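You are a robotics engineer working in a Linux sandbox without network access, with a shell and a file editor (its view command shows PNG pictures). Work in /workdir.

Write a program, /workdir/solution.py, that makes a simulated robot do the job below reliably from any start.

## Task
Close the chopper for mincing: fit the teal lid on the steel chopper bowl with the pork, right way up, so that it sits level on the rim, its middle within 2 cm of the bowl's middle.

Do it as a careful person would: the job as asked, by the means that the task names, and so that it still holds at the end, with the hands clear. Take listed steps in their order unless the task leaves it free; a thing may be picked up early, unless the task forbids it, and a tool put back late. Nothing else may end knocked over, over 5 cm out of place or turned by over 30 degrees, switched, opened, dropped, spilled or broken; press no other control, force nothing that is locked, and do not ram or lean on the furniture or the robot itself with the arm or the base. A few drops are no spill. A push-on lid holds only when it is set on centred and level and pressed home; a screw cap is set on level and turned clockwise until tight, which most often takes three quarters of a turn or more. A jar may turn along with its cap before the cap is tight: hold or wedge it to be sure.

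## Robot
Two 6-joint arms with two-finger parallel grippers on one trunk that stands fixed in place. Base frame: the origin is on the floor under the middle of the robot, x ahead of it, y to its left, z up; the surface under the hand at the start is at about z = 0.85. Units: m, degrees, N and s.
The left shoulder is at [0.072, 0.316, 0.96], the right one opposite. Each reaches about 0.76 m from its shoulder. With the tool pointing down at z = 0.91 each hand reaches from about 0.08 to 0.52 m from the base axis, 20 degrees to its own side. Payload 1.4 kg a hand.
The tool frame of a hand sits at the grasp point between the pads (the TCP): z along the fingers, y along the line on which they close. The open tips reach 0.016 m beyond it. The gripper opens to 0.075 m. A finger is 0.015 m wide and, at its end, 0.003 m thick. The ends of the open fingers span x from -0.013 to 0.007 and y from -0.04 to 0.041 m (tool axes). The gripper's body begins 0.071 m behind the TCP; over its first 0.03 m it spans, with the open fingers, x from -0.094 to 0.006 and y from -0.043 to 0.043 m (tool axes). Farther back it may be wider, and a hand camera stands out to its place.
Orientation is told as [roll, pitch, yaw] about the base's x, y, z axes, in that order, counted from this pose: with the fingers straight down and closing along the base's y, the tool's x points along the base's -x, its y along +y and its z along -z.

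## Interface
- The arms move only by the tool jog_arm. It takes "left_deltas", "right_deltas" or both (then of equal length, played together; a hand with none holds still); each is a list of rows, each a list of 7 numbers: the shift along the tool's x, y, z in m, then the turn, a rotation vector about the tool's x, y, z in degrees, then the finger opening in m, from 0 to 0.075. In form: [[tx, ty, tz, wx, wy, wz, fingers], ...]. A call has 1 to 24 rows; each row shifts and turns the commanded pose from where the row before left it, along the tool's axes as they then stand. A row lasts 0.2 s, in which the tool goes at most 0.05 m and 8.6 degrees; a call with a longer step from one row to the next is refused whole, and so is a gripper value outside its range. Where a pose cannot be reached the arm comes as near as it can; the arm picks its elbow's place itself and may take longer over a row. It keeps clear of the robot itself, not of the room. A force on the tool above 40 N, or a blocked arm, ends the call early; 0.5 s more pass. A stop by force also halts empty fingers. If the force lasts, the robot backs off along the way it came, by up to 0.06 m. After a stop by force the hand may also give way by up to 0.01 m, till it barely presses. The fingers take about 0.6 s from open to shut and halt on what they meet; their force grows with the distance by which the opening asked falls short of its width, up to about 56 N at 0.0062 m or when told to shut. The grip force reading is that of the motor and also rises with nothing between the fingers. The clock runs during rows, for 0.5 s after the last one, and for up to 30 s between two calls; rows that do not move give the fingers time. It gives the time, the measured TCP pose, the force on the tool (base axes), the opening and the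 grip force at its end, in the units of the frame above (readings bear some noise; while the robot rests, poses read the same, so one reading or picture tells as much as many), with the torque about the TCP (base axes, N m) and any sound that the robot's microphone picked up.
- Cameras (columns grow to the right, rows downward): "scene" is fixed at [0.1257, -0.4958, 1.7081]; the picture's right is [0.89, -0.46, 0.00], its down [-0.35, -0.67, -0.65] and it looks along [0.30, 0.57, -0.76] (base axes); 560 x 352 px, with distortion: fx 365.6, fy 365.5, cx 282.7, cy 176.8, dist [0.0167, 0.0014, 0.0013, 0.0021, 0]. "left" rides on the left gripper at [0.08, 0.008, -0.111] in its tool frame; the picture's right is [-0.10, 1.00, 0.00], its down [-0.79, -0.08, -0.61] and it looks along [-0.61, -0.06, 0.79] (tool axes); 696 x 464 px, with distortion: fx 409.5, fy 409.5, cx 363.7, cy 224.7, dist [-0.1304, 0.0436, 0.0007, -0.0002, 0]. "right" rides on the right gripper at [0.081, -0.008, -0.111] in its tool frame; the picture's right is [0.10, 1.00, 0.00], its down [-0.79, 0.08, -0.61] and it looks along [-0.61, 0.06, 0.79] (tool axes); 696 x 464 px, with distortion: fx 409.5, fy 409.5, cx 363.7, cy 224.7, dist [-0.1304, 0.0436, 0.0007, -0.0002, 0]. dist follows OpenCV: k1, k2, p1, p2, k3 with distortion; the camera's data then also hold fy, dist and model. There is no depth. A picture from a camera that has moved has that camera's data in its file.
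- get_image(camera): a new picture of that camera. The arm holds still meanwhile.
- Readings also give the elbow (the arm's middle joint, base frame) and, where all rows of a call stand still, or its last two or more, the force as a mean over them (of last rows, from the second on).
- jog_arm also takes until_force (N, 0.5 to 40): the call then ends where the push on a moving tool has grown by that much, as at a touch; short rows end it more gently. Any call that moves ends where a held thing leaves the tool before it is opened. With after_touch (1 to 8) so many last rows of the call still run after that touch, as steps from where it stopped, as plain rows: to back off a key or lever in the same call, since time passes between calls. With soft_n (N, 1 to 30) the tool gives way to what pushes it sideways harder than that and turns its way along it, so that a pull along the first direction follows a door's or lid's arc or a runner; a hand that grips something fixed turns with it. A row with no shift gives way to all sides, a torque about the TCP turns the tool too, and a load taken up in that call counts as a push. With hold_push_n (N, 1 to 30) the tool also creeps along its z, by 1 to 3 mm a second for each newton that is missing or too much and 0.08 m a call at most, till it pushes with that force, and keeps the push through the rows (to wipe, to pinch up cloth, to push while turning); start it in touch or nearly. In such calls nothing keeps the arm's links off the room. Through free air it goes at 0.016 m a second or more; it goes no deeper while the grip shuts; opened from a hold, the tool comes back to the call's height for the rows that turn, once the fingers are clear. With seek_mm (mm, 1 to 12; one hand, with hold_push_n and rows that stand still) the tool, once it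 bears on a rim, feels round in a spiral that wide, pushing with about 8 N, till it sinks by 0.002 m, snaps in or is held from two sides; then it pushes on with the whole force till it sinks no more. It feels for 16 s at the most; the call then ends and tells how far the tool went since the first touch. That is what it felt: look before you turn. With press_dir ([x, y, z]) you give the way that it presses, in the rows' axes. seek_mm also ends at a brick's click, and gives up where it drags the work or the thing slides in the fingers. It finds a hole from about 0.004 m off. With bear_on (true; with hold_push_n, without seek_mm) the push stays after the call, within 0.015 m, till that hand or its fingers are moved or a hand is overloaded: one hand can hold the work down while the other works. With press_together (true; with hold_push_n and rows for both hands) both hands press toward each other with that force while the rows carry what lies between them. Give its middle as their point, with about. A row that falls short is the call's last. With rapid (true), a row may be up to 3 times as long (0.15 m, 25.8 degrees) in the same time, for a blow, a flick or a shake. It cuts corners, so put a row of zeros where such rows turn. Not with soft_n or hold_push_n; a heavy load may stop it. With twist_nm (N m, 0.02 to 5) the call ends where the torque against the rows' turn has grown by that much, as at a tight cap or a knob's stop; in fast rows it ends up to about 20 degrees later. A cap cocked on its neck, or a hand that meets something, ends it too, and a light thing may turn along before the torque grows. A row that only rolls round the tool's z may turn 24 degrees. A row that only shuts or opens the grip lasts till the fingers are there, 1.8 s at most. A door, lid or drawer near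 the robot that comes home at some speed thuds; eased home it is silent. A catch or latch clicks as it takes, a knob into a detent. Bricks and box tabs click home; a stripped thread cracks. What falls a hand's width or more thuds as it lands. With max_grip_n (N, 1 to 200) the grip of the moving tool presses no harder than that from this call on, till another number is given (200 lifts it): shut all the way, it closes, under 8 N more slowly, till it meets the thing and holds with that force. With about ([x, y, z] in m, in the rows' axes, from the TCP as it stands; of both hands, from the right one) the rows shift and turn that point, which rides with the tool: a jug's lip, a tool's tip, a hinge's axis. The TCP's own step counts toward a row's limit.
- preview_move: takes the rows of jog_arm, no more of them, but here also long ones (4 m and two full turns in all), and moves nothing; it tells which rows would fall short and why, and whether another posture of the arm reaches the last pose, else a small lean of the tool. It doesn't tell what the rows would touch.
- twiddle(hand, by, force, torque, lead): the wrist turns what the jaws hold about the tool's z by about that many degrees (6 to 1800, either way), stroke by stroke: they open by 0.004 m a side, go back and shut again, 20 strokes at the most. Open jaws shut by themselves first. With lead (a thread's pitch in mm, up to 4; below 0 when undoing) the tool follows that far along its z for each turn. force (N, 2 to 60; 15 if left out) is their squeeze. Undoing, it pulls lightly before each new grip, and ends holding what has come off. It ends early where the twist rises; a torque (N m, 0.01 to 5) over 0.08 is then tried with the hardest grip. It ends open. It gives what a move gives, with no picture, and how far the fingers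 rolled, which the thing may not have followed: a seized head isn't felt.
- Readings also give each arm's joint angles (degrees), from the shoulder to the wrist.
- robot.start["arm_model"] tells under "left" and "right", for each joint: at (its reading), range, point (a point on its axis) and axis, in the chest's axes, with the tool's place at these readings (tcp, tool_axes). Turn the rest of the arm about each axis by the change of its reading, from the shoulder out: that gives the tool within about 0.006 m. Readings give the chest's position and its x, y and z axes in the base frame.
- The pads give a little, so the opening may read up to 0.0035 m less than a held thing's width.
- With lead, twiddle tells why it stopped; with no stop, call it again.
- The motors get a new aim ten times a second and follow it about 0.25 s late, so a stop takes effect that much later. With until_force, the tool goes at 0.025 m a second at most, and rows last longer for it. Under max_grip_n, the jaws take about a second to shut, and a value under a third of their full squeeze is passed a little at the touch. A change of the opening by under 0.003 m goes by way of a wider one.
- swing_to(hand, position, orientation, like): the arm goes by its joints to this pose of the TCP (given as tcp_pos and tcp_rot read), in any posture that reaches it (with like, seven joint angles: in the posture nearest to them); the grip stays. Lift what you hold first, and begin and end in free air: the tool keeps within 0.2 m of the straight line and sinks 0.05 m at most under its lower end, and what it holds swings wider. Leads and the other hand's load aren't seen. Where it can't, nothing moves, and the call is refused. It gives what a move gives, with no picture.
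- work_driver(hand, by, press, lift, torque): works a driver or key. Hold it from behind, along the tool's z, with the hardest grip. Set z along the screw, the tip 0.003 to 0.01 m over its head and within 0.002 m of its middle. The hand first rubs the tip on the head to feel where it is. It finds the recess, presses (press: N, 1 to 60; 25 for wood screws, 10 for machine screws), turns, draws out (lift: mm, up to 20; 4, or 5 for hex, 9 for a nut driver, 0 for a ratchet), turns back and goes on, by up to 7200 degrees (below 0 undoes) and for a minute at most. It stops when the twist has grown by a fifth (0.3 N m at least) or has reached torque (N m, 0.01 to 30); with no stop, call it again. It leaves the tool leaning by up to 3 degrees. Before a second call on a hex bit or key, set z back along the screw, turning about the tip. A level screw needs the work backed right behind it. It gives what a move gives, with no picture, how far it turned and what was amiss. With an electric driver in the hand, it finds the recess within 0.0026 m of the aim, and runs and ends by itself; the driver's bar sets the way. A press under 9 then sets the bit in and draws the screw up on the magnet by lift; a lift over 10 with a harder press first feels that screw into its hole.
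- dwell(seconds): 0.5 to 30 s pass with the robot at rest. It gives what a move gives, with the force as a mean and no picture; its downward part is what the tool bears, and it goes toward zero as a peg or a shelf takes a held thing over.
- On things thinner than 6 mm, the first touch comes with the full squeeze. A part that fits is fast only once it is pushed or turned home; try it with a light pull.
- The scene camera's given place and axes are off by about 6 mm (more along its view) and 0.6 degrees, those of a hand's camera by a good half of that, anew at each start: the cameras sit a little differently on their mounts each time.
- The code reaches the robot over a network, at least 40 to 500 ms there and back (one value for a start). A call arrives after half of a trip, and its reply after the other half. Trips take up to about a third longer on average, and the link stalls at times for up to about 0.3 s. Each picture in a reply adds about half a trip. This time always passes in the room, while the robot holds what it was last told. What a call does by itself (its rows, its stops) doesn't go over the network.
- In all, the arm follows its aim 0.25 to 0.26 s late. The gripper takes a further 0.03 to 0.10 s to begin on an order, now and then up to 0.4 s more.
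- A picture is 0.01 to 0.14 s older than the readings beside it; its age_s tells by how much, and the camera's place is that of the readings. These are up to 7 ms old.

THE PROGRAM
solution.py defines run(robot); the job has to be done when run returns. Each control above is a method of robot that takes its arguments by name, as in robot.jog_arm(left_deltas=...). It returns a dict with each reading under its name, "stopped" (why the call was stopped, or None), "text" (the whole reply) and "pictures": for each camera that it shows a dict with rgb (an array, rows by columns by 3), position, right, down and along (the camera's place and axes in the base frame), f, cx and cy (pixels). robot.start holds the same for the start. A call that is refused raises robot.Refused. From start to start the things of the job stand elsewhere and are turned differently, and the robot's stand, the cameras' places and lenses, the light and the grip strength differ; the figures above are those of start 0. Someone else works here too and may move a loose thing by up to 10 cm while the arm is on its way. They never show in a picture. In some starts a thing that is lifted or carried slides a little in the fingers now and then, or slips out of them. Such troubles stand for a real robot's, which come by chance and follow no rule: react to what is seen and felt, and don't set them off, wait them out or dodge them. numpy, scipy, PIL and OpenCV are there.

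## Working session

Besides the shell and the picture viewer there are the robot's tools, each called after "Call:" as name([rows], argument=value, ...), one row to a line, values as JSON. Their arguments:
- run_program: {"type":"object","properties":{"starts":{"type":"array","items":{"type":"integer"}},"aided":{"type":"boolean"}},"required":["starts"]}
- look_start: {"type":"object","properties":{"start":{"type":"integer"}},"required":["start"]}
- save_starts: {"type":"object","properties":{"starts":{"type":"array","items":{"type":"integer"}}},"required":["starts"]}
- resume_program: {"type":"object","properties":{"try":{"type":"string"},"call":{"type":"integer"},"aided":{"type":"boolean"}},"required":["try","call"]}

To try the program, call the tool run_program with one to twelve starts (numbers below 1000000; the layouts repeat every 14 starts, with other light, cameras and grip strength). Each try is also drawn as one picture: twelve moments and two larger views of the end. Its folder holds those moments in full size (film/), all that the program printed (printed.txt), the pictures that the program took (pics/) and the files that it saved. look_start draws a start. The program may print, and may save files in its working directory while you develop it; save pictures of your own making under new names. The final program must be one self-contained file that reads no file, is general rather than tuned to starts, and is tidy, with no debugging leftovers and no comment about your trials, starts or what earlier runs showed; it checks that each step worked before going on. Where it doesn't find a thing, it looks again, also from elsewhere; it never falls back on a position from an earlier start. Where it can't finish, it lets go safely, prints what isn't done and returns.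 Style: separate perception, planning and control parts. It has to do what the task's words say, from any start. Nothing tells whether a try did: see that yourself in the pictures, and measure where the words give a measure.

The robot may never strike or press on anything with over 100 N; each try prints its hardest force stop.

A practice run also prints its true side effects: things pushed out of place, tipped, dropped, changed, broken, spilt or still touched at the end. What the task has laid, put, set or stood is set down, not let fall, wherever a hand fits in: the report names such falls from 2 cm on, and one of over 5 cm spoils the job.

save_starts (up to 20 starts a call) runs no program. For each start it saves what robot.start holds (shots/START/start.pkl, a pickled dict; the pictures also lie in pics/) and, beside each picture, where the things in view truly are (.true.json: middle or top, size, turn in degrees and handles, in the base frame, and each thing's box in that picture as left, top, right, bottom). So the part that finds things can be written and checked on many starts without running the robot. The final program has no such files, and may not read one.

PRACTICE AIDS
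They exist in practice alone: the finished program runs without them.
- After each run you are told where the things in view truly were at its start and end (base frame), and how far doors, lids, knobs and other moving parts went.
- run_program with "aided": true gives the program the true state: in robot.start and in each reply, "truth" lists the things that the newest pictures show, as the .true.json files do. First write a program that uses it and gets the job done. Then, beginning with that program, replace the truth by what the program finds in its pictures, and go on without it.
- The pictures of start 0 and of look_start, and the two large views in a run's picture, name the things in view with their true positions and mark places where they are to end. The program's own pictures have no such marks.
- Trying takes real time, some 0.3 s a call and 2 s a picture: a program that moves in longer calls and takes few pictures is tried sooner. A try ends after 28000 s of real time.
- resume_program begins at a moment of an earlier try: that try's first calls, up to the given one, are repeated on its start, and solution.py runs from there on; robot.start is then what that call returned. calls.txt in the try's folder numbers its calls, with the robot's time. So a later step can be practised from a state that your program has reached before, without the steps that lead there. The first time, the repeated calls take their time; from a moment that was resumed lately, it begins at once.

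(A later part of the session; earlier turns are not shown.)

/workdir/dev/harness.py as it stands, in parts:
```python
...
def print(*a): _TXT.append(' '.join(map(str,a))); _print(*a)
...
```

View /workdir/runs/021_start4541/film.png

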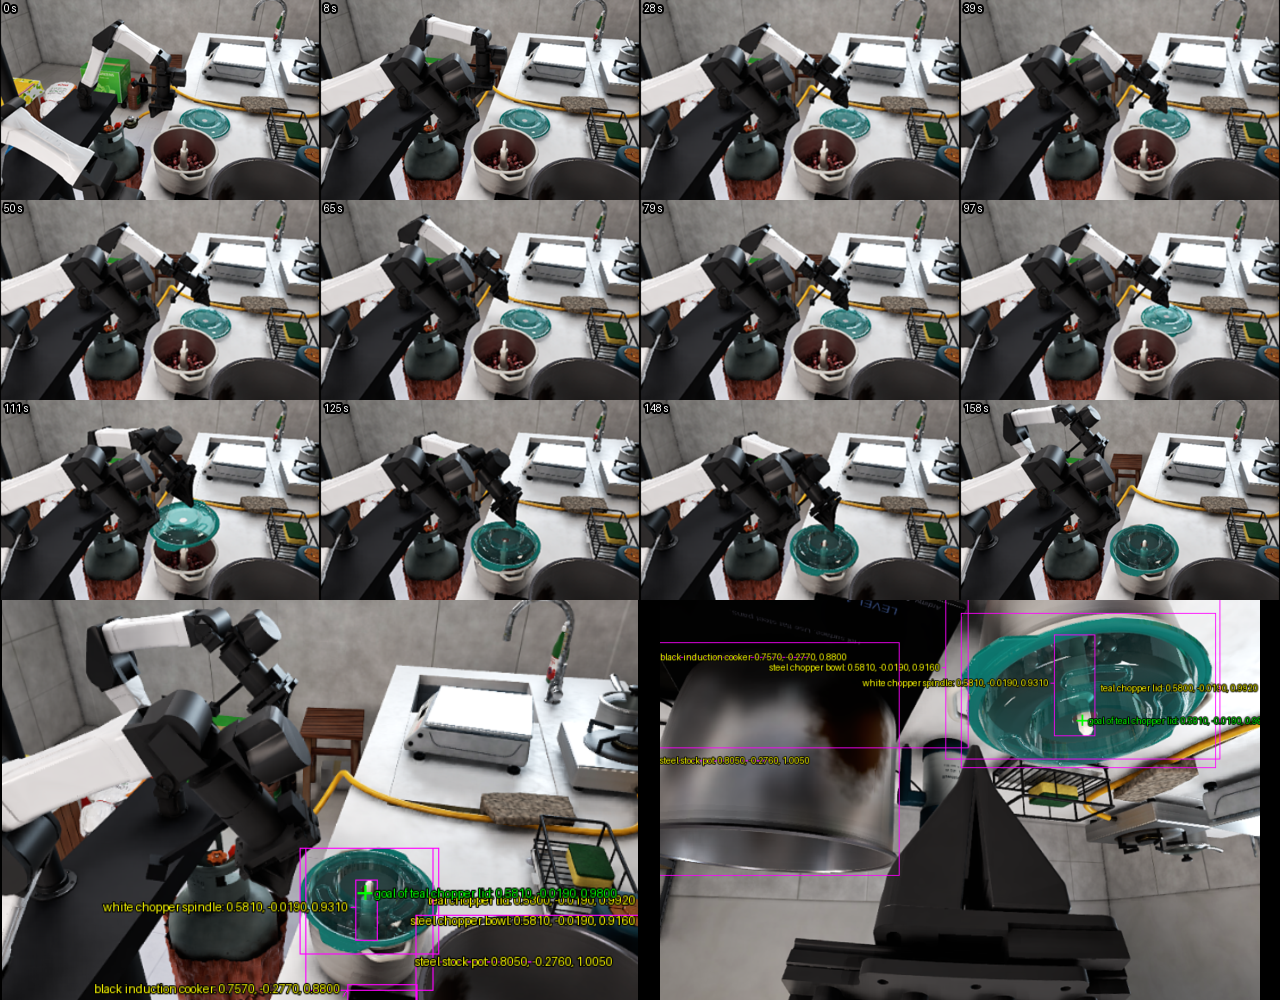

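View /workdir/runs/021_start1202/film.png

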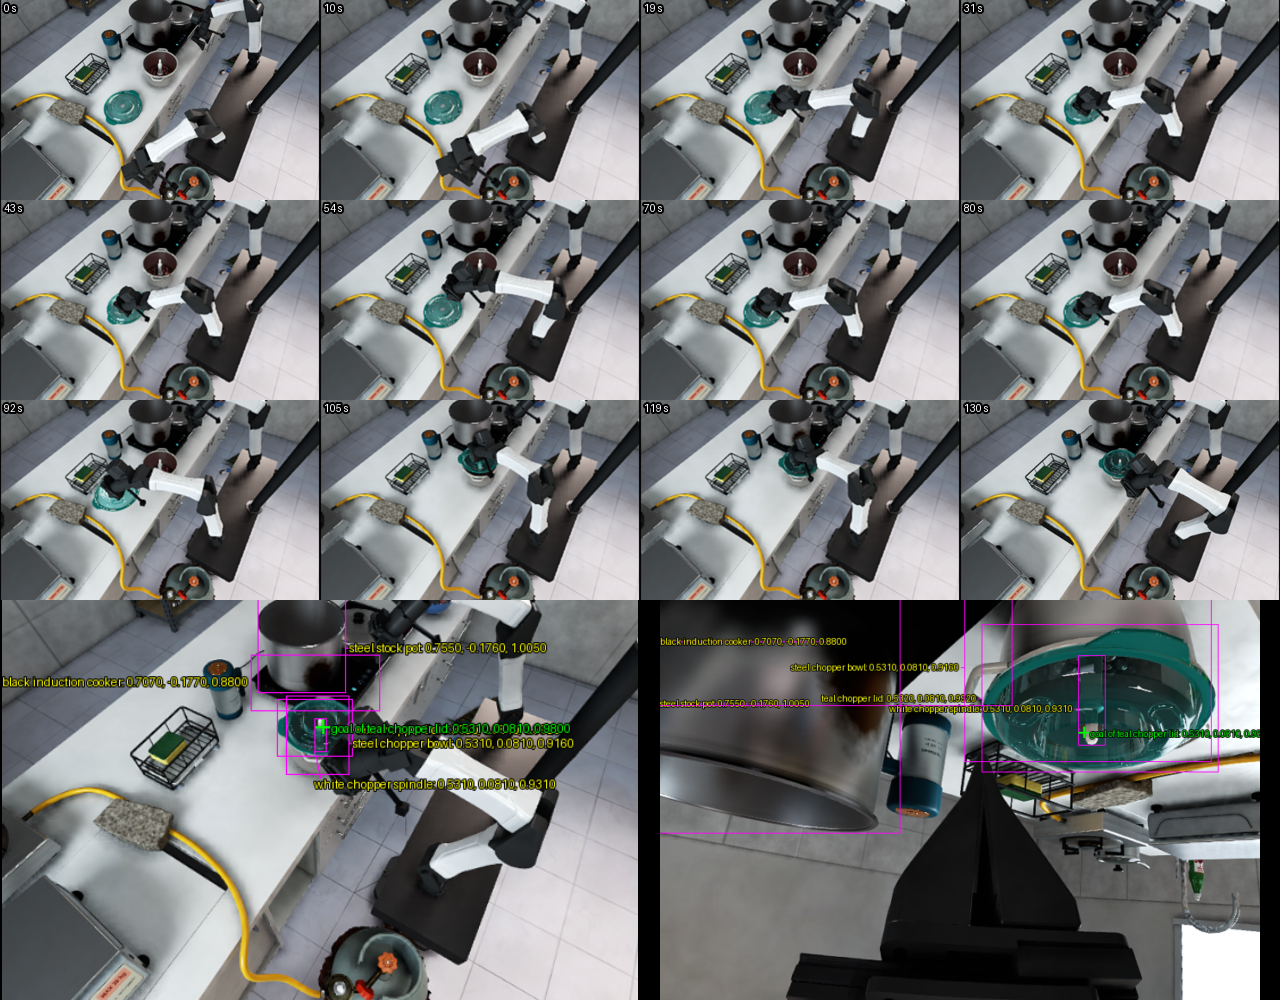

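Call:
run_program(starts=[70000,70001,70002,70003,70004,70006,70007,70008,70009,70010,70011,70013])

```text
start 70000: the program ran to its end; ended at 107 s after 74 calls; force stops 0; side effects: none; picture: runs/022_start70000/film.png
truly, at the start (base frame, m): teal chopper lid middle [0.564, 0.332, 0.871], turned -90.0 degrees; chopper bowl rim top [0.531, 0.031, 0.98], turned -90.0 degrees; black induction cooker middle [0.707, -0.227, 0.88], turned -90.0 degrees; orange gas valve middle [0.063, 0.438, 0.655], turned to 0.0 degrees (shut 0.0, open 180.0); shallow steel pan middle [0.688, -0.498, 0.896], turned -90.0 degrees; white chopper spindle middle [0.531, 0.031, 0.931], turned -90.0 degrees; steel chopper bowl middle [0.531, 0.031, 0.916], turned -66.0 degrees; steel stock pot middle [0.755, -0.226, 1.005], turned -90.0 degrees; yellow gas hose middle [0.64, 0.554, 0.827]; top left drawer unit drawer middle [0.682, -0.075, 0.721], slid to 0.0 (shut 0.0, open 0.495); dark steel tray middle [0.705, -0.569, 0.858], turned -90.0 degrees
truly, at the end (base frame, m): teal chopper lid middle [0.531, 0.03, 0.992], turned -108.0 degrees; chopper bowl rim top [0.531, 0.031, 0.98], turned -90.0 degrees; cooker less key middle [0.553, -0.272, 0.91], slid to -0.0 (shut 0.0, open 0.002); steel chopper bowl middle [0.531, 0.031, 0.916], turned -66.0 degrees; white chopper spindle middle [0.531, 0.031, 0.931], turned -90.0 degrees; steel stock pot middle [0.755, -0.226, 1.005], turned -90.0 degrees; black induction cooker middle [0.707, -0.227, 0.88], turned -90.0 degrees
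truly, parts that move: orange gas valve turns from 0 (shut) to 180 (open) degrees: 0 at the start, 0 to 0 on the way, 0 at the end; top left drawer unit drawer slides from 0 (shut) to 495 (open) mm: 0 at the start, 0 to 0 on the way, 0 at the end; cooker less key slides from 0 (shut) to 2 (open) mm: -0 at the start, -0 to -0 on the way, -0 at the end; cooker more key slides from 0 (shut) to 2 (open) mm: -0 at the start, -0 to -0 on the way, -0 at the end; pulse key slides from 0 (shut) to 3 (open) mm: -0 at the start, -0 to -0 on the way, -0 at the end; round middle key slides from 0 (shut) to 3 (open) mm: -0 at the start, -0 to -0 on the way, -0 at the end; crescent key slides from 0 (shut) to 3 (open) mm: -0 at the start, -0 to -0 on the way, -0 at the end
Trouble: the lid is not where it was.
The chopper is closed: the lid lies 0.9 mm off centre, 0.4 mm above its seat and tilted by 0.1 degrees.

start 70001: the program ran to its end; ended at 87 s after 66 calls; force stops 0; side effects: none; picture: runs/022_start70001/film.png
truly, at the start (base frame, m): teal chopper lid middle [0.523, 0.331, 0.871], turned -90.0 degrees; chopper bowl rim top [0.481, 0.031, 0.98], turned -90.0 degrees; cooker more key middle [0.503, -0.303, 0.91], slid to -0.0 (shut 0.0, open 0.002); cooker less key middle [0.503, -0.272, 0.91], slid to -0.0 (shut 0.0, open 0.002); black induction cooker middle [0.657, -0.227, 0.88], turned -90.0 degrees; shallow steel pan middle [0.638, -0.498, 0.896], turned -90.0 degrees; domed steel lid middle [0.638, -0.498, 0.963], turned -90.0 degrees; steel stock pot middle [0.705, -0.226, 1.005], turned -90.0 degrees; white chopper spindle middle [0.481, 0.031, 0.931], turned -90.0 degrees; steel chopper bowl middle [0.481, 0.031, 0.916],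 turned -66.0 degrees; top left drawer unit drawer middle [0.632, -0.075, 0.721], slid to 0.0 (shut 0.0, open 0.495); orange gas valve middle [0.013, 0.438, 0.655], turned to 0.0 degrees (shut 0.0, open 180.0); yellow gas hose middle [0.59, 0.554, 0.827]; dark steel tray middle [0.655, -0.569, 0.858], turned -90.0 degrees; dark red dishcloth middle [0.567, -0.682, 0.86], its own corners [[0.506, -0.617, 0.857], [0.505, -0.742, 0.857], [0.51, -0.745, 0.863], [0.509, -0.62, 0.863]], 52% lying open; second left drawer unit drawer middle [0.632, -0.075, 0.579], slid to 0.0 (shut 0.0, open 0.495)
truly, at the end (base frame, m): teal chopper lid middle [0.483, 0.03, 0.992], turned -123.0 degrees; chopper bowl rim top [0.481, 0.031, 0.98], turned -90.0 degrees; steel chopper bowl middle [0.481, 0.031, 0.916], turned -66.0 degrees; white chopper spindle middle [0.481, 0.031, 0.931], turned -90.0 degrees; steel stock pot middle [0.705, -0.226, 1.005], turned -90.0 degrees; black induction cooker middle [0.657, -0.227, 0.88], turned -90.0 degrees; domed steel lid middle [0.638, -0.498, 0.963], turned -90.0 degrees; yellow gas hose middle [0.59, 0.554, 0.827]
truly, parts that move: cooker more key slides from 0 (shut) to 2 (open) mm: -0 at the start, -0 to -0 on the way, -0 at the end; cooker less key slides from 0 (shut) to 2 (open) mm: -0 at the start, -0 to -0 on the way, -0 at the end; top left drawer unit drawer slides from 0 (shut) to 495 (open) mm: 0 at the start, 0 to 0 on the way, 0 at the end; orange gas valve turns from 0 (shut) to 180 (open) degrees: 0 at the start, 0 to 0 on the way, 0 at the end; second left drawer unit drawer slides from 0 (shut) to 495 (open) mm: 0 at the start, 0 to 0 on the way, 0 at the end; pulse key slides from 0 (shut) to 3 (open) mm: -0 at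 the start, -0 to -0 on the way, -0 at the end; round middle key slides from 0 (shut) to 3 (open) mm: -0 at the start, -0 to -0 on the way, -0 at the end; crescent key slides from 0 (shut) to 3 (open) mm: -0 at the start, -0 to -0 on the way, -0 at the end
The chopper is closed: the lid lies 2.5 mm off centre, 0.0 mm above its seat and tilted by 0.5 degrees.

start 70002: the program ran to its end; ended at 173 s after 128 calls; force stops 0; side effects: none; picture: runs/022_start70002/film.png
truly, at the start (base frame, m): teal chopper lid middle [0.528, 0.334, 0.871], turned -90.0 degrees; chopper bowl rim top [0.481, 0.031, 0.98], turned -90.0 degrees; cooker more key middle [0.503, -0.303, 0.91], slid to -0.0 (shut 0.0, open 0.002); cooker power key middle [0.503, -0.336, 0.91], slid to -0.0 (shut 0.0, open 0.002); black induction cooker middle [0.657, -0.227, 0.88], turned -90.0 degrees; shallow steel pan middle [0.638, -0.498, 0.896], turned -90.0 degrees; domed steel lid middle [0.638, -0.498, 0.963], turned -90.0 degrees; steel stock pot middle [0.705, -0.226, 1.005], turned -90.0 degrees; white chopper spindle middle [0.481, 0.031, 0.931], turned -90.0 degrees; steel chopper bowl middle [0.481, 0.031, 0.916], turned -66.0 degrees; yellow gas hose middle [0.59, 0.554, 0.827]; dark steel tray middle [0.655, -0.569, 0.858], turned -90.0 degrees; second left drawer unit drawer middle [0.632, -0.075, 0.579], slid to 0.0 (shut 0.0, open 0.495)
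truly, at the end (base frame, m): teal chopper lid middle [0.482, 0.031, 0.992], turned -168.0 degrees; chopper bowl rim top [0.481, 0.031, 0.98], turned -90.0 degrees; cooker less key middle [0.503, -0.272, 0.91], slid to -0.0 (shut 0.0, open 0.002); cooker more key middle [0.503, -0.303, 0.91], slid to -0.0 (shut 0.0, open 0.002); steel chopper bowl middle [0.481, 0.031, 0.916], turned -66.0 degrees; white chopper spindle middle [0.481, 0.031, 0.931], turned -90.0 degrees; cooker power key middle [0.503, -0.336, 0.91], slid to -0.0 (shut 0.0, open 0.002); steel stock pot middle [0.705, -0.226, 1.005], turned -90.0 degrees; black induction cooker middle [0.657, -0.227, 0.88], turned -90.0 degrees; yellow gas hose middle [0.59, 0.554, 0.827]
truly, parts that move: cooker more key slides from 0 (shut) to 2 (open) mm: -0 at the start, -0 to -0 on the way, -0 at the end; cooker power key slides from 0 (shut) to 2 (open) mm: -0 at the start, -0 to -0 on the way, -0 at the end; second left drawer unit drawer slides from 0 (shut) to 495 (open) mm: 0 at the start, 0 to 0 on the way, 0 at the end; crescent key slides from 0 (shut) to 3 (open) mm: -0 at the start, -0 to -0 on the way, -0 at the end; round middle key slides from 0 (shut) to 3 (open) mm: -0 at the start, -0 to -0 on the way, -0 at the end; cooker less key slides from 0 (shut) to 2 (open) mm: -0 at the start, -0 to -0 on the way, -0 at the end; pulse key slides from 0 (shut) to 3 (open) mm: -0 at the start, -0 to -0 on the way, -0 at the end; interlock pin slides from 0 (shut) to 5 (open) mm: -0 at the start, -0 to -0 on the way, -0 at the end
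Trouble: the lid is not where it was.
Trouble: the lid has left the fingers.
Trouble: the lid has left the fingers.
The chopper is closed: the lid lies 1.7 mm off centre, 0.1 mm above its seat and tilted by 0.5 degrees.

start 70003: the program ran to its end; ended at 70 s after 53 calls; force stops 0; side effects: none; picture: runs/022_start70003/film.png
truly, at the start (base frame, m): teal chopper lid middle [0.532, 0.343, 0.871], turned -90.0 degrees; chopper bowl rim top [0.481, 0.031, 0.98], turned -90.0 degrees; black induction cooker middle [0.657, -0.227, 0.88], turned -90.0 degrees; shallow steel pan middle [0.638, -0.498, 0.896], turned -90.0 degrees; domed steel lid middle [0.638, -0.498, 0.963], turned -90.0 degrees; steel stock pot middle [0.705, -0.226, 1.005], turned -90.0 degrees; white chopper spindle middle [0.481, 0.031, 0.931], turned -90.0 degrees; steel chopper bowl middle [0.481, 0.031, 0.916], turned -66.0 degrees; orange gas valve middle [0.013, 0.438, 0.655], turned to 0.0 degrees (shut 0.0, open 180.0); yellow gas hose middle [0.59, 0.554, 0.827]; top left drawer unit drawer middle [0.632, -0.075, 0.721], slid to 0.0 (shut 0.0, open 0.495); dark steel tray middle [0.655, -0.569, 0.858], turned -90.0 degrees; dark red dishcloth middle [0.567, -0.682, 0.86], its own corners [[0.506, -0.617, 0.857], [0.505, -0.742, 0.857], [0.51, -0.745, 0.863], [0.509, -0.62, 0.863]], 52% lying open; second left drawer unit drawer middle [0.632, -0.075, 0.579], slid to 0.0 (shut 0.0, open 0.495)
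truly, at the end (base frame, m): teal chopper lid middle [0.482, 0.031, 0.992], turned -130.0 degrees; chopper bowl rim top [0.481, 0.031, 0.98], turned -90.0 degrees; steel chopper bowl middle [0.481, 0.031, 0.916], turned -66.0 degrees; white chopper spindle middle [0.481, 0.031, 0.931], turned -90.0 degrees; steel stock pot middle [0.705, -0.226, 1.005], turned -90.0 degrees; black induction cooker middle [0.657, -0.227, 0.88], turned -90.0 degrees; yellow gas hose middle [0.59, 0.554, 0.827]; domed steel lid middle [0.638, -0.498, 0.963], turned -90.0 degrees
truly, parts that move: orange gas valve turns from 0 (shut) to 180 (open) degrees: 0 at the start, 0 to 0 on the way, 0 at the end; top left drawer unit drawer slides from 0 (shut) to 495 (open) mm: 0 at the start, 0 to 0 on the way, 0 at the end; second left drawer unit drawer slides from 0 (shut) to 495 (open) mm: 0 at the start, 0 to 0 on the way, 0 at the end; pulse key slides from 0 (shut) to 3 (open) mm: -0 at the start, -0 to -0 on the way, -0 at the end; round middle key slides from 0 (shut) to 3 (open) mm: -0 at the start, -0 to -0 on the way, -0 at the end; crescent key slides from 0 (shut) to 3 (open) mm: -0 at the start, -0 to -0 on the way, -0 at the end; interlock pin slides from 0 (shut) to 5 (open) mm: -0 at the start, -0 to -0 on the way, -0 at the end
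The chopper is closed: the lid lies 1.8 mm off centre, -0.6 mm above its seat and tilted by 1.1 degrees.

start 70004: the program ran to its end; ended at 111 s after 80 calls; force stops 0; side effects: none; picture: runs/022_start70004/film.png
truly, at the start (base frame, m): teal chopper lid middle [0.556, 0.349, 0.871], turned -90.0 degrees; chopper bowl rim top [0.531, 0.031, 0.98], turned -90.0 degrees; cooker more key middle [0.553, -0.303, 0.91], slid to -0.0 (shut 0.0, open 0.002); cooker power key middle [0.553, -0.336, 0.91], slid to -0.0 (shut 0.0, open 0.002); black induction cooker middle [0.707, -0.227, 0.88], turned -90.0 degrees; shallow steel pan middle [0.688, -0.498, 0.896], turned -90.0 degrees; domed steel lid middle [0.688, -0.498, 0.963], turned -90.0 degrees; white chopper spindle middle [0.531, 0.031, 0.931], turned -90.0 degrees; steel chopper bowl middle [0.531, 0.031, 0.916], turned -66.0 degrees; steel stock pot middle [0.755, -0.226, 1.005], turned -90.0 degrees; top left drawer unit drawer middle [0.682, -0.075, 0.721], slid to 0.0 (shut 0.0, open 0.495); yellow gas hose middle [0.64, 0.554, 0.827]; dark steel tray middle [0.705, -0.569, 0.858], turned -90.0 degrees
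truly, at the end (base frame, m): teal chopper lid middle [0.532, 0.032, 0.992], turned -126.0 degrees; cooker less key middle [0.553, -0.272, 0.91], slid to -0.0 (shut 0.0, open 0.002); steel chopper bowl middle [0.531, 0.031, 0.916], turned -66.0 degrees; white chopper spindle middle [0.531, 0.031, 0.931], turned -90.0 degrees; cooker more key middle [0.553, -0.303, 0.91], slid to -0.0 (shut 0.0, open 0.002); cooker power key middle [0.553, -0.336, 0.91], slid to -0.0 (shut 0.0, open 0.002); steel stock pot middle [0.755, -0.226, 1.005], turned -90.0 degrees; black induction cooker middle [0.707, -0.227, 0.88], turned -90.0 degrees
truly, parts that move: cooker more key slides from 0 (shut) to 2 (open) mm: -0 at the start, -0 to -0 on the way, -0 at the end; cooker power key slides from 0 (shut) to 2 (open) mm: -0 at the start, -0 to -0 on the way, -0 at the end; top left drawer unit drawer slides from 0 (shut) to 495 (open) mm: 0 at the start, 0 to 0 on the way, 0 at the end; cooker less key slides from 0 (shut) to 2 (open) mm: -0 at the start, -0 to -0 on the way, -0 at the end; pulse key slides from 0 (shut) to 3 (open) mm: -0 at the start, -0 to -0 on the way, -0 at the end; round middle key slides from 0 (shut) to 3 (open) mm: -0 at the start, -0 to -0 on the way, -0 at the end; crescent key slides from 0 (shut) to 3 (open) mm: -0 at the start, -0 to -0 on the way, -0 at the end; interlock pin slides from 0 (shut) to 5 (open) mm: -0 at the start, -0 to -0 on the way, -0 at the end
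Trouble: stopped in row 12 (left hand): the held thing left the tool; the commanded pose is now the measured one.
The chopper is closed: the lid lies 1.0 mm off centre, 0.5 mm above its seat and tilted by 0.2 degrees.

start 70006: the program ran to its end; ended at 88 s after 55 calls; force stops 0; side effects: none; picture: runs/022_start70006/film.png
truly, at the start (base frame, m): teal chopper lid middle [0.509, 0.346, 0.871], turned -90.0 degrees; chopper bowl rim top [0.481, 0.031, 0.98], turned -90.0 degrees; black induction cooker middle [0.657, -0.227, 0.88], turned -90.0 degrees; shallow steel pan middle [0.638, -0.498, 0.896], turned -90.0 degrees; domed steel lid middle [0.638, -0.498, 0.963], turned -90.0 degrees; steel stock pot middle [0.705, -0.226, 1.005], turned -90.0 degrees; white chopper spindle middle [0.481, 0.031, 0.931], turned -90.0 degrees; steel chopper bowl middle [0.481, 0.031, 0.916], turned -66.0 degrees; orange gas valve middle [0.013, 0.438, 0.655], turned to 0.0 degrees (shut 0.0, open 180.0); yellow gas hose middle [0.59, 0.554, 0.827]; dark steel tray middle [0.655, -0.569, 0.858], turned -90.0 degrees; dark red dishcloth middle [0.567, -0.682, 0.86], its own corners [[0.506, -0.617, 0.857], [0.505, -0.742, 0.857], [0.51, -0.745, 0.863], [0.509, -0.62, 0.863]], 52% lying open; second left drawer unit drawer middle [0.632, -0.075, 0.579], slid to 0.0 (shut 0.0, open 0.495)
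truly, at the end (base frame, m): teal chopper lid middle [0.481, 0.032, 0.992], turned -128.0 degrees; chopper bowl rim top [0.481, 0.031, 0.98], turned -90.0 degrees; steel chopper bowl middle [0.481, 0.031, 0.916], turned -66.0 degrees; white chopper spindle middle [0.481, 0.031, 0.931], turned -90.0 degrees; steel stock pot middle [0.705, -0.226, 1.005], turned -90.0 degrees; black induction cooker middle [0.657, -0.227, 0.88], turned -90.0 degrees; yellow gas hose middle [0.59, 0.554, 0.827]
truly, parts that move: orange gas valve turns from 0 (shut) to 180 (open) degrees: 0 at the start, 0 to 0 on the way, 0 at the end; second left drawer unit drawer slides from 0 (shut) to 495 (open) mm: 0 at the start, 0 to 0 on the way, 0 at the end; pulse key slides from 0 (shut) to 3 (open) mm: -0 at the start, -0 to -0 on the way, -0 at the end; round middle key slides from 0 (shut) to 3 (open) mm: -0 at the start, -0 to -0 on the way, -0 at the end; crescent key slides from 0 (shut) to 3 (open) mm: -0 at the start, -0 to -0 on the way, -0 at the end
The chopper is closed: the lid lies 0.9 mm off centre, -0.5 mm above its seat and tilted by 0.9 degrees.

start 70007: the program ran to its end; ended at 111 s after 67 calls; force stops 0; side effects: none; picture: runs/022_start70007/film.png
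truly, at the start (base frame, m): teal chopper lid middle [0.653, 0.384, 0.871], turned -90.0 degrees; chopper bowl rim top [0.581, 0.081, 0.98], turned -90.0 degrees; cooker less key middle [0.603, -0.222, 0.91], slid to -0.0 (shut 0.0, open 0.002); orange gas valve middle [0.113, 0.488, 0.655], turned to 0.0 degrees (shut 0.0, open 180.0); shallow steel pan middle [0.738, -0.448, 0.896], turned -90.0 degrees; black induction cooker middle [0.757, -0.177, 0.88], turned -90.0 degrees; dark steel tray middle [0.755, -0.519, 0.858], turned -90.0 degrees; white chopper spindle middle [0.581, 0.081, 0.931], turned -90.0 degrees; steel chopper bowl middle [0.581, 0.081, 0.916], turned -66.0 degrees; dark red dishcloth middle [0.667, -0.632, 0.86], its own corners [[0.606, -0.567, 0.857], [0.605, -0.692, 0.857], [0.61, -0.695, 0.863], [0.609, -0.57, 0.863]], 52% lying open; steel stock pot middle [0.805, -0.176, 1.005], turned -90.0 degrees
truly, at the end (base frame, m): teal chopper lid middle [0.581, 0.079, 0.992], turned -120.0 degrees; chopper bowl rim top [0.581, 0.081, 0.98], turned -90.0 degrees; cooker less key middle [0.603, -0.222, 0.91], slid to -0.0 (shut 0.0, open 0.002); steel chopper bowl middle [0.581, 0.081, 0.916], turned -66.0 degrees; white chopper spindle middle [0.581, 0.081, 0.931], turned -90.0 degrees; steel stock pot middle [0.805, -0.176, 1.005], turned -90.0 degrees; black induction cooker middle [0.757, -0.177, 0.88], turned -90.0 degrees; domed steel lid middle [0.738, -0.448, 0.963], turned -90.0 degrees
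truly, parts that move: cooker less key slides from 0 (shut) to 2 (open) mm: -0 at the start, -0 to -0 on the way, -0 at the end; orange gas valve turns from 0 (shut) to 180 (open) degrees: 0 at the start, 0 to 0 on the way, 0 at the end; pulse key slides from 0 (shut) to 3 (open) mm: -0 at the start, -0 to -0 on the way, -0 at the end; round middle key slides from 0 (shut) to 3 (open) mm: -0 at the start, -0 to -0 on the way, -0 at the end; crescent key slides from 0 (shut) to 3 (open) mm: -0 at the start, -0 to -0 on the way, -0 at the end; interlock pin slides from 0 (shut) to 5 (open) mm: -0 at the start, -0 to -0 on the way, -0 at the end
The chopper is closed: the lid lies 1.9 mm off centre, 0.2 mm above its seat and tilted by 0.3 degrees.

start 70008: the program ran to its end; ended at 75 s after 60 calls; force stops 0; side effects: none; picture: runs/022_start70008/film.png
truly, at the start (base frame, m): teal chopper lid middle [0.558, 0.349, 0.871], turned -90.0 degrees; chopper bowl rim top [0.531, 0.031, 0.98], turned -90.0 degrees; black induction cooker middle [0.707, -0.227, 0.88], turned -90.0 degrees; orange gas valve middle [0.063, 0.438, 0.655], turned to 0.0 degrees (shut 0.0, open 180.0); shallow steel pan middle [0.688, -0.498, 0.896], turned -90.0 degrees; domed steel lid middle [0.688, -0.498, 0.963], turned -90.0 degrees; white chopper spindle middle [0.531, 0.031, 0.931], turned -90.0 degrees; steel chopper bowl middle [0.531, 0.031, 0.916], turned -66.0 degrees; steel stock pot middle [0.755, -0.226, 1.005], turned -90.0 degrees; top left drawer unit drawer middle [0.682, -0.075, 0.721], slid to 0.0 (shut 0.0, open 0.495); yellow gas hose middle [0.64, 0.554, 0.827]; dark steel tray middle [0.705, -0.569, 0.858], turned -90.0 degrees
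truly, at the end (base frame, m): teal chopper lid middle [0.532, 0.031, 0.992], turned -129.0 degrees; chopper bowl rim top [0.531, 0.031, 0.98], turned -90.0 degrees; steel chopper bowl middle [0.531, 0.031, 0.916], turned -66.0 degrees; white chopper spindle middle [0.531, 0.031, 0.931], turned -90.0 degrees; steel stock pot middle [0.755, -0.226, 1.005], turned -90.0 degrees; black induction cooker middle [0.707, -0.227, 0.88], turned -90.0 degrees
truly, parts that move: orange gas valve turns from 0 (shut) to 180 (open) degrees: 0 at the start, 0 to 0 on the way, 0 at the end; top left drawer unit drawer slides from 0 (shut) to 495 (open) mm: 0 at the start, 0 to 0 on the way, 0 at the end; interlock pin slides from 0 (shut) to 5 (open) mm: -0 at the start, -0 to -0 on the way, -0 at the end
The chopper is closed: the lid lies 1.7 mm off centre, 0.7 mm above its seat and tilted by 0.1 degrees.

start 70009: the program ran to its end; ended at 91 s after 58 calls; force stops 0; side effects: none; picture: runs/022_start70009/film.png
truly, at the start (base frame, m): teal chopper lid middle [0.608, 0.388, 0.871], turned -90.0 degrees; chopper bowl rim top [0.581, 0.081, 0.98], turned -90.0 degrees; orange gas valve middle [0.113, 0.488, 0.655], turned to 0.0 degrees (shut 0.0, open 180.0); shallow steel pan middle [0.738, -0.448, 0.896], turned -90.0 degrees; domed steel lid middle [0.738, -0.448, 0.963], turned -90.0 degrees; black induction cooker middle [0.757, -0.177, 0.88], turned -90.0 degrees; dark steel tray middle [0.755, -0.519, 0.858], turned -90.0 degrees; dark red dishcloth middle [0.667, -0.632, 0.86], its own corners [[0.606, -0.567, 0.857], [0.605, -0.692, 0.857], [0.61, -0.695, 0.863], [0.609, -0.57, 0.863]], 52% lying open; white chopper spindle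 middle [0.581, 0.081, 0.931], turned -90.0 degrees; steel chopper bowl middle [0.581, 0.081, 0.916], turned -66.0 degrees; steel stock pot middle [0.805, -0.176, 1.005], turned -90.0 degrees
truly, at the end (base frame, m): teal chopper lid middle [0.58, 0.081, 0.992], turned -122.0 degrees; chopper bowl rim top [0.581, 0.081, 0.98], turned -90.0 degrees; steel chopper bowl middle [0.581, 0.081, 0.916], turned -66.0 degrees; white chopper spindle middle [0.581, 0.081, 0.931], turned -90.0 degrees; steel stock pot middle [0.805, -0.176, 1.005], turned -90.0 degrees; black induction cooker middle [0.757, -0.177, 0.88], turned -90.0 degrees; domed steel lid middle [0.738, -0.448, 0.963], turned -90.0 degrees
truly, parts that move: orange gas valve turns from 0 (shut) to 180 (open) degrees: 0 at the start, 0 to 0 on the way, 0 at the end; pulse key slides from 0 (shut) to 3 (open) mm: -0 at the start, -0 to -0 on the way, -0 at the end; round middle key slides from 0 (shut) to 3 (open) mm: -0 at the start, -0 to -0 on the way, -0 at the end; crescent key slides from 0 (shut) to 3 (open) mm: -0 at the start, -0 to -0 on the way, -0 at the end; top left drawer unit drawer slides from 0 (shut) to 495 (open) mm: 0 at the start, 0 to 0 on the way, 0 at the end; interlock pin slides from 0 (shut) to 5 (open) mm: -0 at the start, -0 to -0 on the way, -0 at the end
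The chopper is closed: the lid lies 0.9 mm off centre, -0.0 mm above its seat and tilted by 0.6 degrees.

start 70010: the program ran to its end; ended at 87 s after 63 calls; force stops 0; side effects: none; picture: runs/022_start70010/film.png
truly, at the start (base frame, m): teal chopper lid middle [0.579, 0.347, 0.871], turned -90.0 degrees; chopper bowl rim top [0.531, 0.031, 0.98], turned -90.0 degrees; cooker more key middle [0.553, -0.303, 0.91], slid to -0.0 (shut 0.0, open 0.002); cooker less key middle [0.553, -0.272, 0.91], slid to -0.0 (shut 0.0, open 0.002); cooker power key middle [0.553, -0.336, 0.91], slid to -0.0 (shut 0.0, open 0.002); black induction cooker middle [0.707, -0.227, 0.88], turned -90.0 degrees; shallow steel pan middle [0.688, -0.498, 0.896], turned -90.0 degrees; white chopper spindle middle [0.531, 0.031, 0.931], turned -90.0 degrees; steel chopper bowl middle [0.531, 0.031, 0.916], turned -66.0 degrees; domed steel lid middle [0.688, -0.498, 0.963], turned -90.0 degrees; steel stock pot middle [0.755, -0.226, 1.005], turned -90.0 degrees; top left drawer unit drawer middle [0.682, -0.075, 0.721], slid to 0.0 (shut 0.0, open 0.495); yellow gas hose middle [0.64, 0.554, 0.827]; dark steel tray middle [0.705, -0.569, 0.858], turned -90.0 degrees
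truly, at the end (base frame, m): teal chopper lid middle [0.53, 0.029, 0.992], turned -125.0 degrees; chopper bowl rim top [0.531, 0.031, 0.98], turned -90.0 degrees; cooker less key middle [0.553, -0.272, 0.91], slid to -0.0 (shut 0.0, open 0.002); steel chopper bowl middle [0.531, 0.031, 0.916], turned -66.0 degrees; cooker more key middle [0.553, -0.303, 0.91], slid to -0.0 (shut 0.0, open 0.002); white chopper spindle middle [0.531, 0.031, 0.931], turned -90.0 degrees; cooker power key middle [0.553, -0.336, 0.91], slid to -0.0 (shut 0.0, open 0.002); steel stock pot middle [0.755, -0.226, 1.005], turned -90.0 degrees; black induction cooker middle [0.707, -0.227, 0.88], turned -90.0 degrees
truly, parts that move: cooker more key slides from 0 (shut) to 2 (open) mm: -0 at the start, -0 to -0 on the way, -0 at the end; cooker less key slides from 0 (shut) to 2 (open) mm: -0 at the start, -0 to -0 on the way, -0 at the end; cooker power key slides from 0 (shut) to 2 (open) mm: -0 at the start, -0 to -0 on the way, -0 at the end; top left drawer unit drawer slides from 0 (shut) to 495 (open) mm: 0 at the start, 0 to 0 on the way, 0 at the end; pulse key slides from 0 (shut) to 3 (open) mm: -0 at the start, -0 to -0 on the way, -0 at the end; round middle key slides from 0 (shut) to 3 (open) mm: -0 at the start, -0 to -0 on the way, -0 at the end; crescent key slides from 0 (shut) to 3 (open) mm: -0 at the start, -0 to -0 on the way, -0 at the end; interlock pin slides from 0 (shut) to 5 (open) mm: -0 at the start, -0 to -0 on the way, -0 at the end
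The chopper is closed: the lid lies 2.0 mm off centre, 0.1 mm above its seat and tilted by 0.3 degrees.

start 70011: the program ran to its end; ended at 133 s after 105 calls; force stops 0; side effects: none; picture: runs/022_start70011/film.png
truly, at the start (base frame, m): teal chopper lid middle [0.597, 0.286, 0.871], turned -90.0 degrees; chopper bowl rim top [0.581, -0.019, 0.98], turned -90.0 degrees; cooker less key middle [0.603, -0.322, 0.91], slid to -0.0 (shut 0.0, open 0.002); cooker more key middle [0.603, -0.353, 0.91], slid to -0.0 (shut 0.0, open 0.002); cooker power key middle [0.603, -0.386, 0.91], slid to -0.0 (shut 0.0, open 0.002); white chopper spindle middle [0.581, -0.019, 0.931], turned -90.0 degrees; steel chopper bowl middle [0.581, -0.019, 0.916], turned -66.0 degrees; black induction cooker middle [0.757, -0.277, 0.88], turned -90.0 degrees; top left drawer unit drawer middle [0.732, -0.125, 0.721], slid to 0.0 (shut 0.0, open 0.495); steel stock pot middle [0.805, -0.276, 1.005], turned -90.0 degrees; shallow steel pan middle [0.738, -0.548, 0.896], turned -90.0 degrees; domed steel lid middle [0.738, -0.548, 0.963], turned -90.0 degrees; yellow gas hose middle [0.69, 0.504, 0.827]
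truly, at the end (base frame, m): teal chopper lid middle [0.581, -0.021, 0.992], turned -101.0 degrees; chopper bowl rim top [0.581, -0.019, 0.98], turned -90.0 degrees; steel chopper bowl middle [0.581, -0.019, 0.916], turned -66.0 degrees; white chopper spindle middle [0.581, -0.019, 0.931], turned -90.0 degrees; cooker less key middle [0.603, -0.322, 0.91], slid to -0.0 (shut 0.0, open 0.002); cooker more key middle [0.603, -0.353, 0.91], slid to -0.0 (shut 0.0, open 0.002); cooker power key middle [0.603, -0.386, 0.91], slid to -0.0 (shut 0.0, open 0.002); steel stock pot middle [0.805, -0.276, 1.005], turned -90.0 degrees; black induction cooker middle [0.757, -0.277, 0.88], turned -90.0 degrees
truly, parts that move: cooker less key slides from 0 (shut) to 2 (open) mm: -0 at the start, -0 to -0 on the way, -0 at the end; cooker more key slides from 0 (shut) to 2 (open) mm: -0 at the start, -0 to -0 on the way, -0 at the end; cooker power key slides from 0 (shut) to 2 (open) mm: -0 at the start, -0 to -0 on the way, -0 at the end; top left drawer unit drawer slides from 0 (shut) to 495 (open) mm: 0 at the start, 0 to 0 on the way, 0 at the end; pulse key slides from 0 (shut) to 3 (open) mm: -0 at the start, -0 to -0 on the way, -0 at the end; round middle key slides from 0 (shut) to 3 (open) mm: -0 at the start, -0 to -0 on the way, -0 at the end; crescent key slides from 0 (shut) to 3 (open) mm: -0 at the start, -0 to -0 on the way, -0 at the end
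Trouble: stopped in row 9 (left hand): the held thing left the tool; the commanded pose is now the measured one.
The chopper is closed: the lid lies 2.1 mm off centre, 1.1 mm above its seat and tilted by 0.1 degrees.

start 70013: the program ran to its end; ended at 86 s after 56 calls; force stops 0; side effects: none; picture: runs/022_start70013/film.png
truly, at the start (base frame, m): teal chopper lid middle [0.566, 0.342, 0.871], turned -90.0 degrees; chopper bowl rim top [0.531, 0.031, 0.98], turned -90.0 degrees; black induction cooker middle [0.707, -0.227, 0.88], turned -90.0 degrees; orange gas valve middle [0.063, 0.438, 0.655], turned to 0.0 degrees (shut 0.0, open 180.0); shallow steel pan middle [0.688, -0.498, 0.896], turned -90.0 degrees; white chopper spindle middle [0.531, 0.031, 0.931], turned -90.0 degrees; steel chopper bowl middle [0.531, 0.031, 0.916], turned -66.0 degrees; domed steel lid middle [0.688, -0.498, 0.963], turned -90.0 degrees; steel stock pot middle [0.755, -0.226, 1.005], turned -90.0 degrees; top left drawer unit drawer middle [0.682, -0.075, 0.721], slid to 0.0 (shut 0.0, open 0.495); yellow gas hose middle [0.64, 0.554, 0.827]; dark steel tray middle [0.705, -0.569, 0.858], turned -90.0 degrees
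truly, at the end (base frame, m): teal chopper lid middle [0.533, 0.032, 0.992], turned -125.0 degrees; chopper bowl rim top [0.531, 0.031, 0.98], turned -90.0 degrees; steel chopper bowl middle [0.531, 0.031, 0.916], turned -66.0 degrees; white chopper spindle middle [0.531, 0.031, 0.931], turned -90.0 degrees; steel stock pot middle [0.755, -0.226, 1.005], turned -90.0 degrees; black induction cooker middle [0.707, -0.227, 0.88], turned -90.0 degrees
truly, parts that move: orange gas valve turns from 0 (shut) to 180 (open) degrees: 0 at the start, 0 to 0 on the way, 0 at the end; top left drawer unit drawer slides from 0 (shut) to 495 (open) mm: 0 at the start, 0 to 0 on the way, 0 at the end; pulse key slides from 0 (shut) to 3 (open) mm: -0 at the start, -0 to -0 on the way, -0 at the end; round middle key slides from 0 (shut) to 3 (open) mm: -0 at the start, -0 to -0 on the way, -0 at the end; crescent key slides from 0 (shut) to 3 (open) mm: -0 at the start, -0 to -0 on the way, -0 at the end
The chopper is closed: the lid lies 2.6 mm off centre, -0.2 mm above its seat and tilted by 0.5 degrees.
```

View /workdir/runs/022_start70002/film.png

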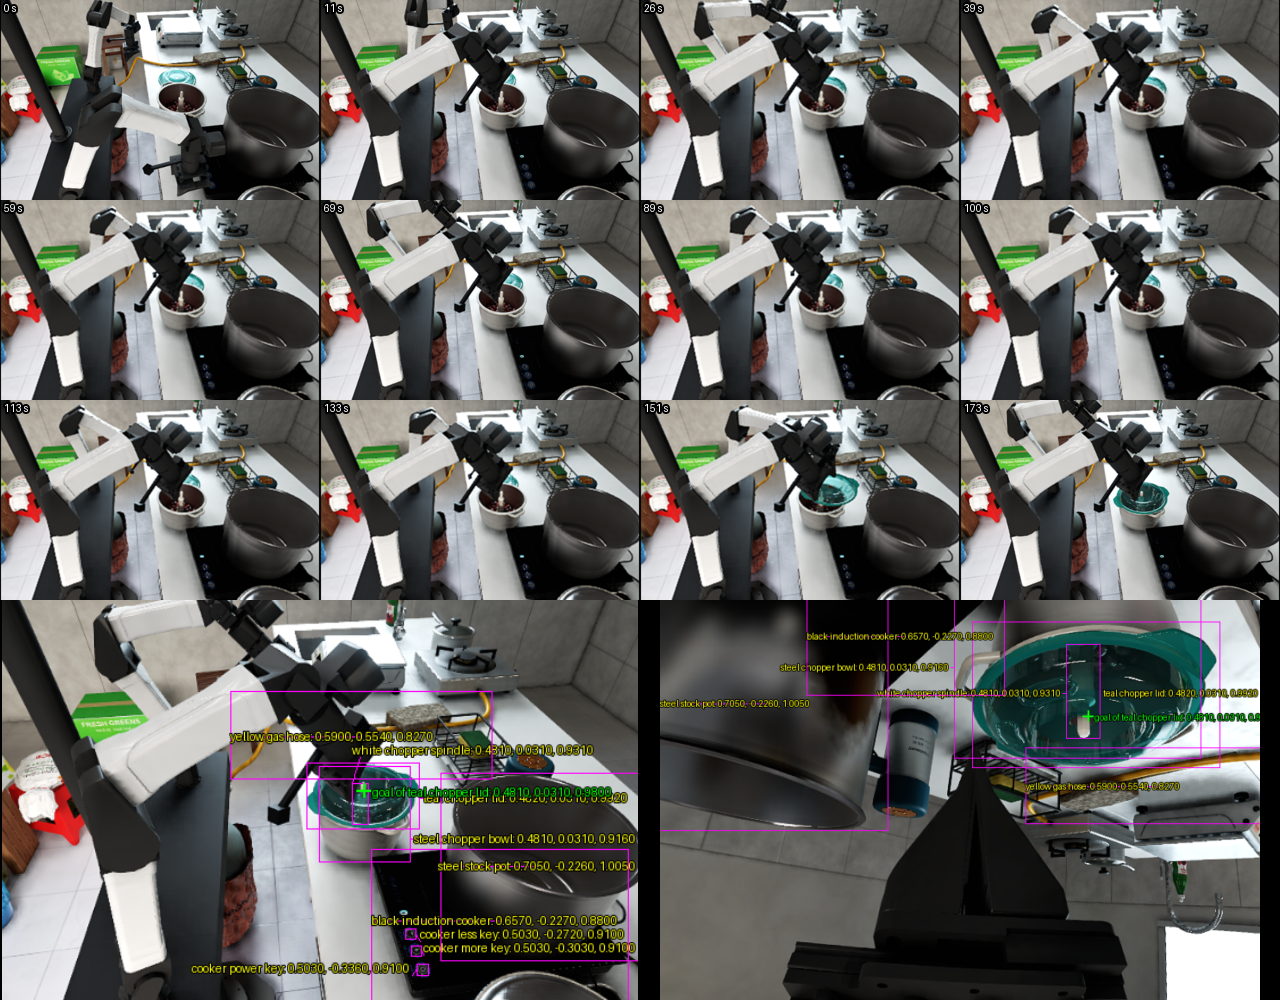

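```bash
cd /workdir; python3 - <<'P'
from PIL import Image, ImageDraw
import glob,os
runs=['021_start113','022_start70000','022_start70002','022_start70004','022_start70011']
W=Image.new('RGB',(4*400,len(runs)*252))
for r,n in enumerate(runs):
    f=sorted(glob.glob(f'runs/{n}/pics/*_scene.png'))[2:]
    print(n,[os.path.basename(x) for x in f])
    for c,x in enumerate(f[:4]):
        im=Image.open(x).convert('RGB').resize((400,252)); ImageDraw.Draw(im).text((3,3),n+' '+os.path.basename(x),fill=(255,255,0))
        W.paste(im,(c*400,r*252))
W.save('v/troubles.png')
P
grep -H Trouble runs/02[012]_*/printed.txt | cut -c1-110
echo; for f in runs/02[012]_*/solution.py; do md5sum < $f; done | sort | uniq -c; md5sum solution.py
grep -nE "open\(|pickle|truth|import os|json|TODO|debug|start [0-9]" solution.py; awk 'length>120' solution.py | wc -l
```

```text
021_start113 ['008_scene.png', '020_scene.png']
022_start70000 ['011_scene.png', '023_scene.png']
022_start70002 ['011_scene.png', '023_scene.png', '059_scene.png', '091_scene.png']
022_start70004 ['009_scene.png', '039_scene.png']
022_start70011 ['012_scene.png', '047_scene.png']
runs/020_start100/printed.txt:Trouble: the lid is not where it was.
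runs/020_start102/printed.txt:Trouble: stopped in row 9 (left hand): the held thing left the tool; the command
runs/020_start106/printed.txt:Trouble: stopped in row 8 (left hand): the held thing left the tool; the command
runs/021_start113/printed.txt:Trouble: the lid is not where it was.
runs/021_start1202/printed.txt:Trouble: stopped in row 9 (left hand): the held thing left the tool; the comman
runs/021_start4541/printed.txt:Trouble: the lid has left the fingers.
runs/022_start70000/printed.txt:Trouble: the lid is not where it was.
runs/022_start70002/printed.txt:Trouble: the lid is not where it was.
runs/022_start70002/printed.txt:Trouble: the lid has left the fingers.
runs/022_start70002/printed.txt:Trouble: the lid has left the fingers.
runs/022_start70004/printed.txt:Trouble: stopped in row 12 (left hand): the held thing left the tool; the comm
runs/022_start70011/printed.txt:Trouble: stopped in row 9 (left hand): the held thing left the tool; the comma

     36 0ad8a5a243a6bd67772261e046950ae0  -
0ad8a5a243a6bd67772261e046950ae0  solution.py
0
```

View /workdir/v/troubles.png

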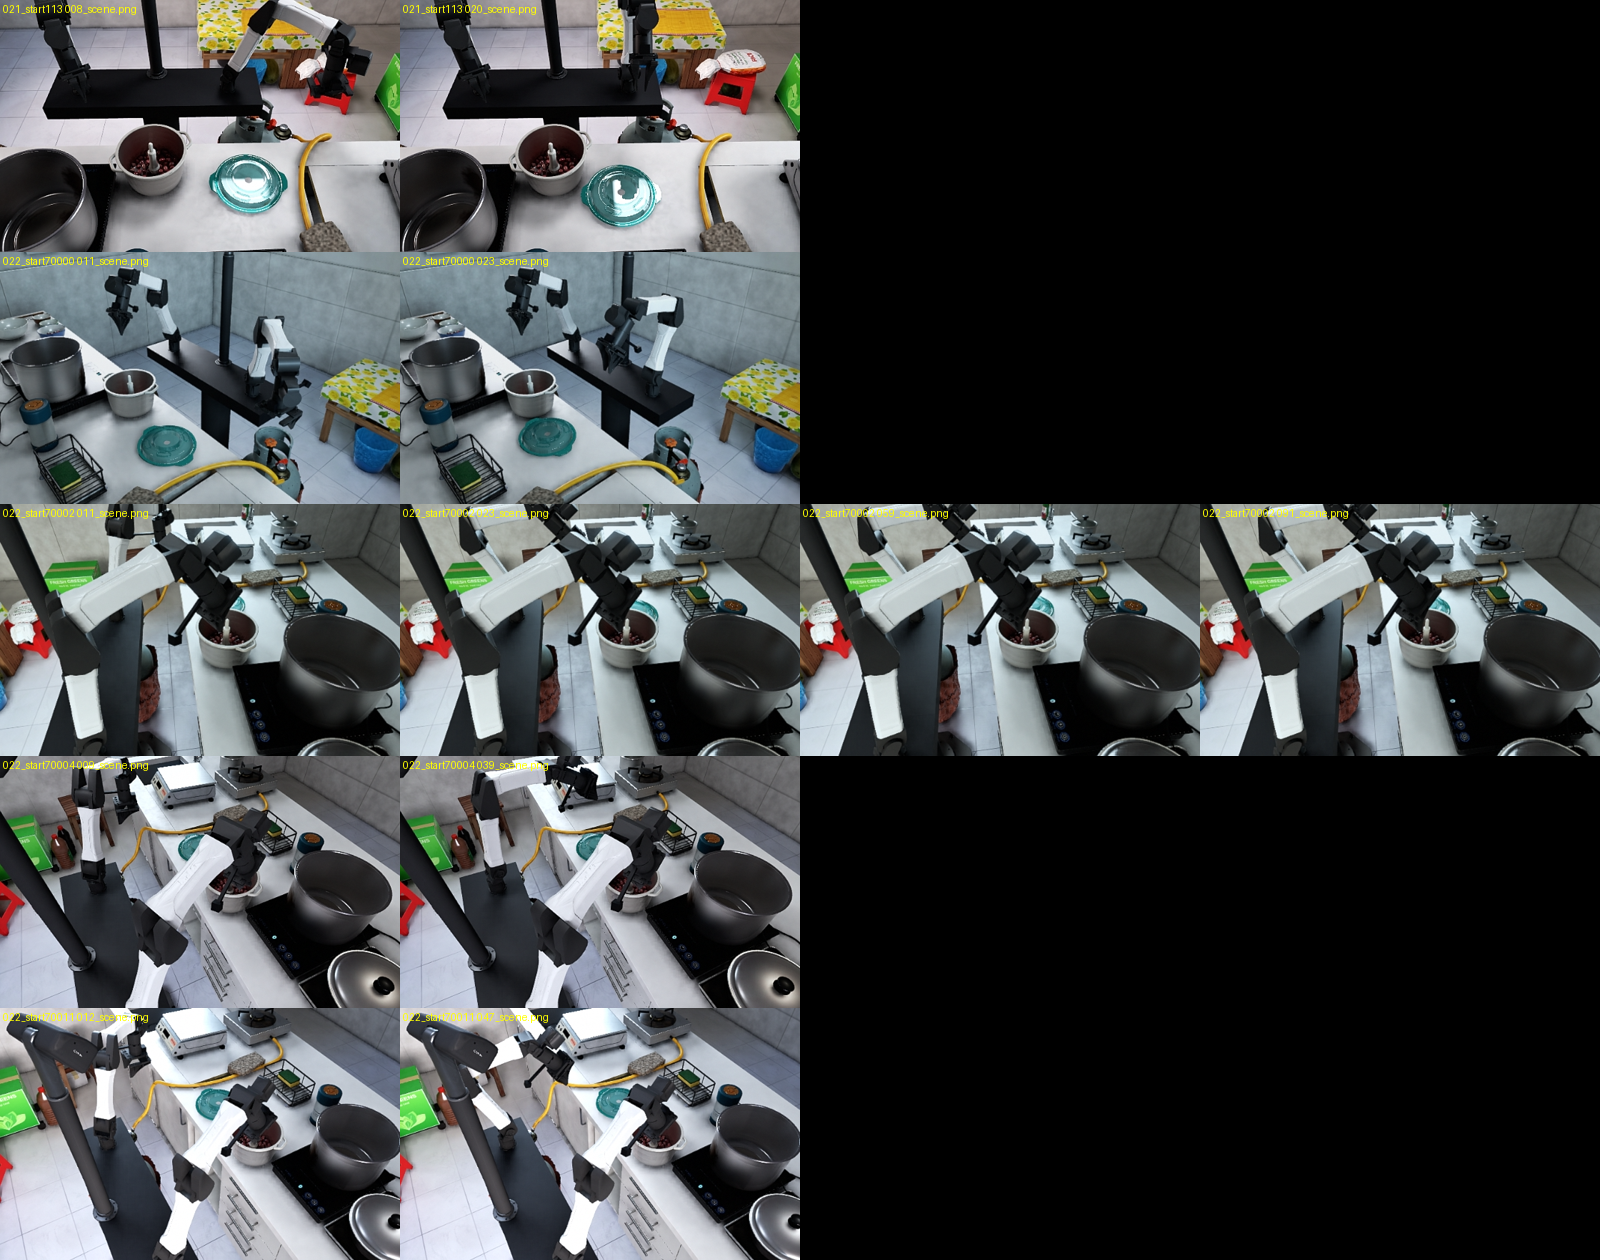

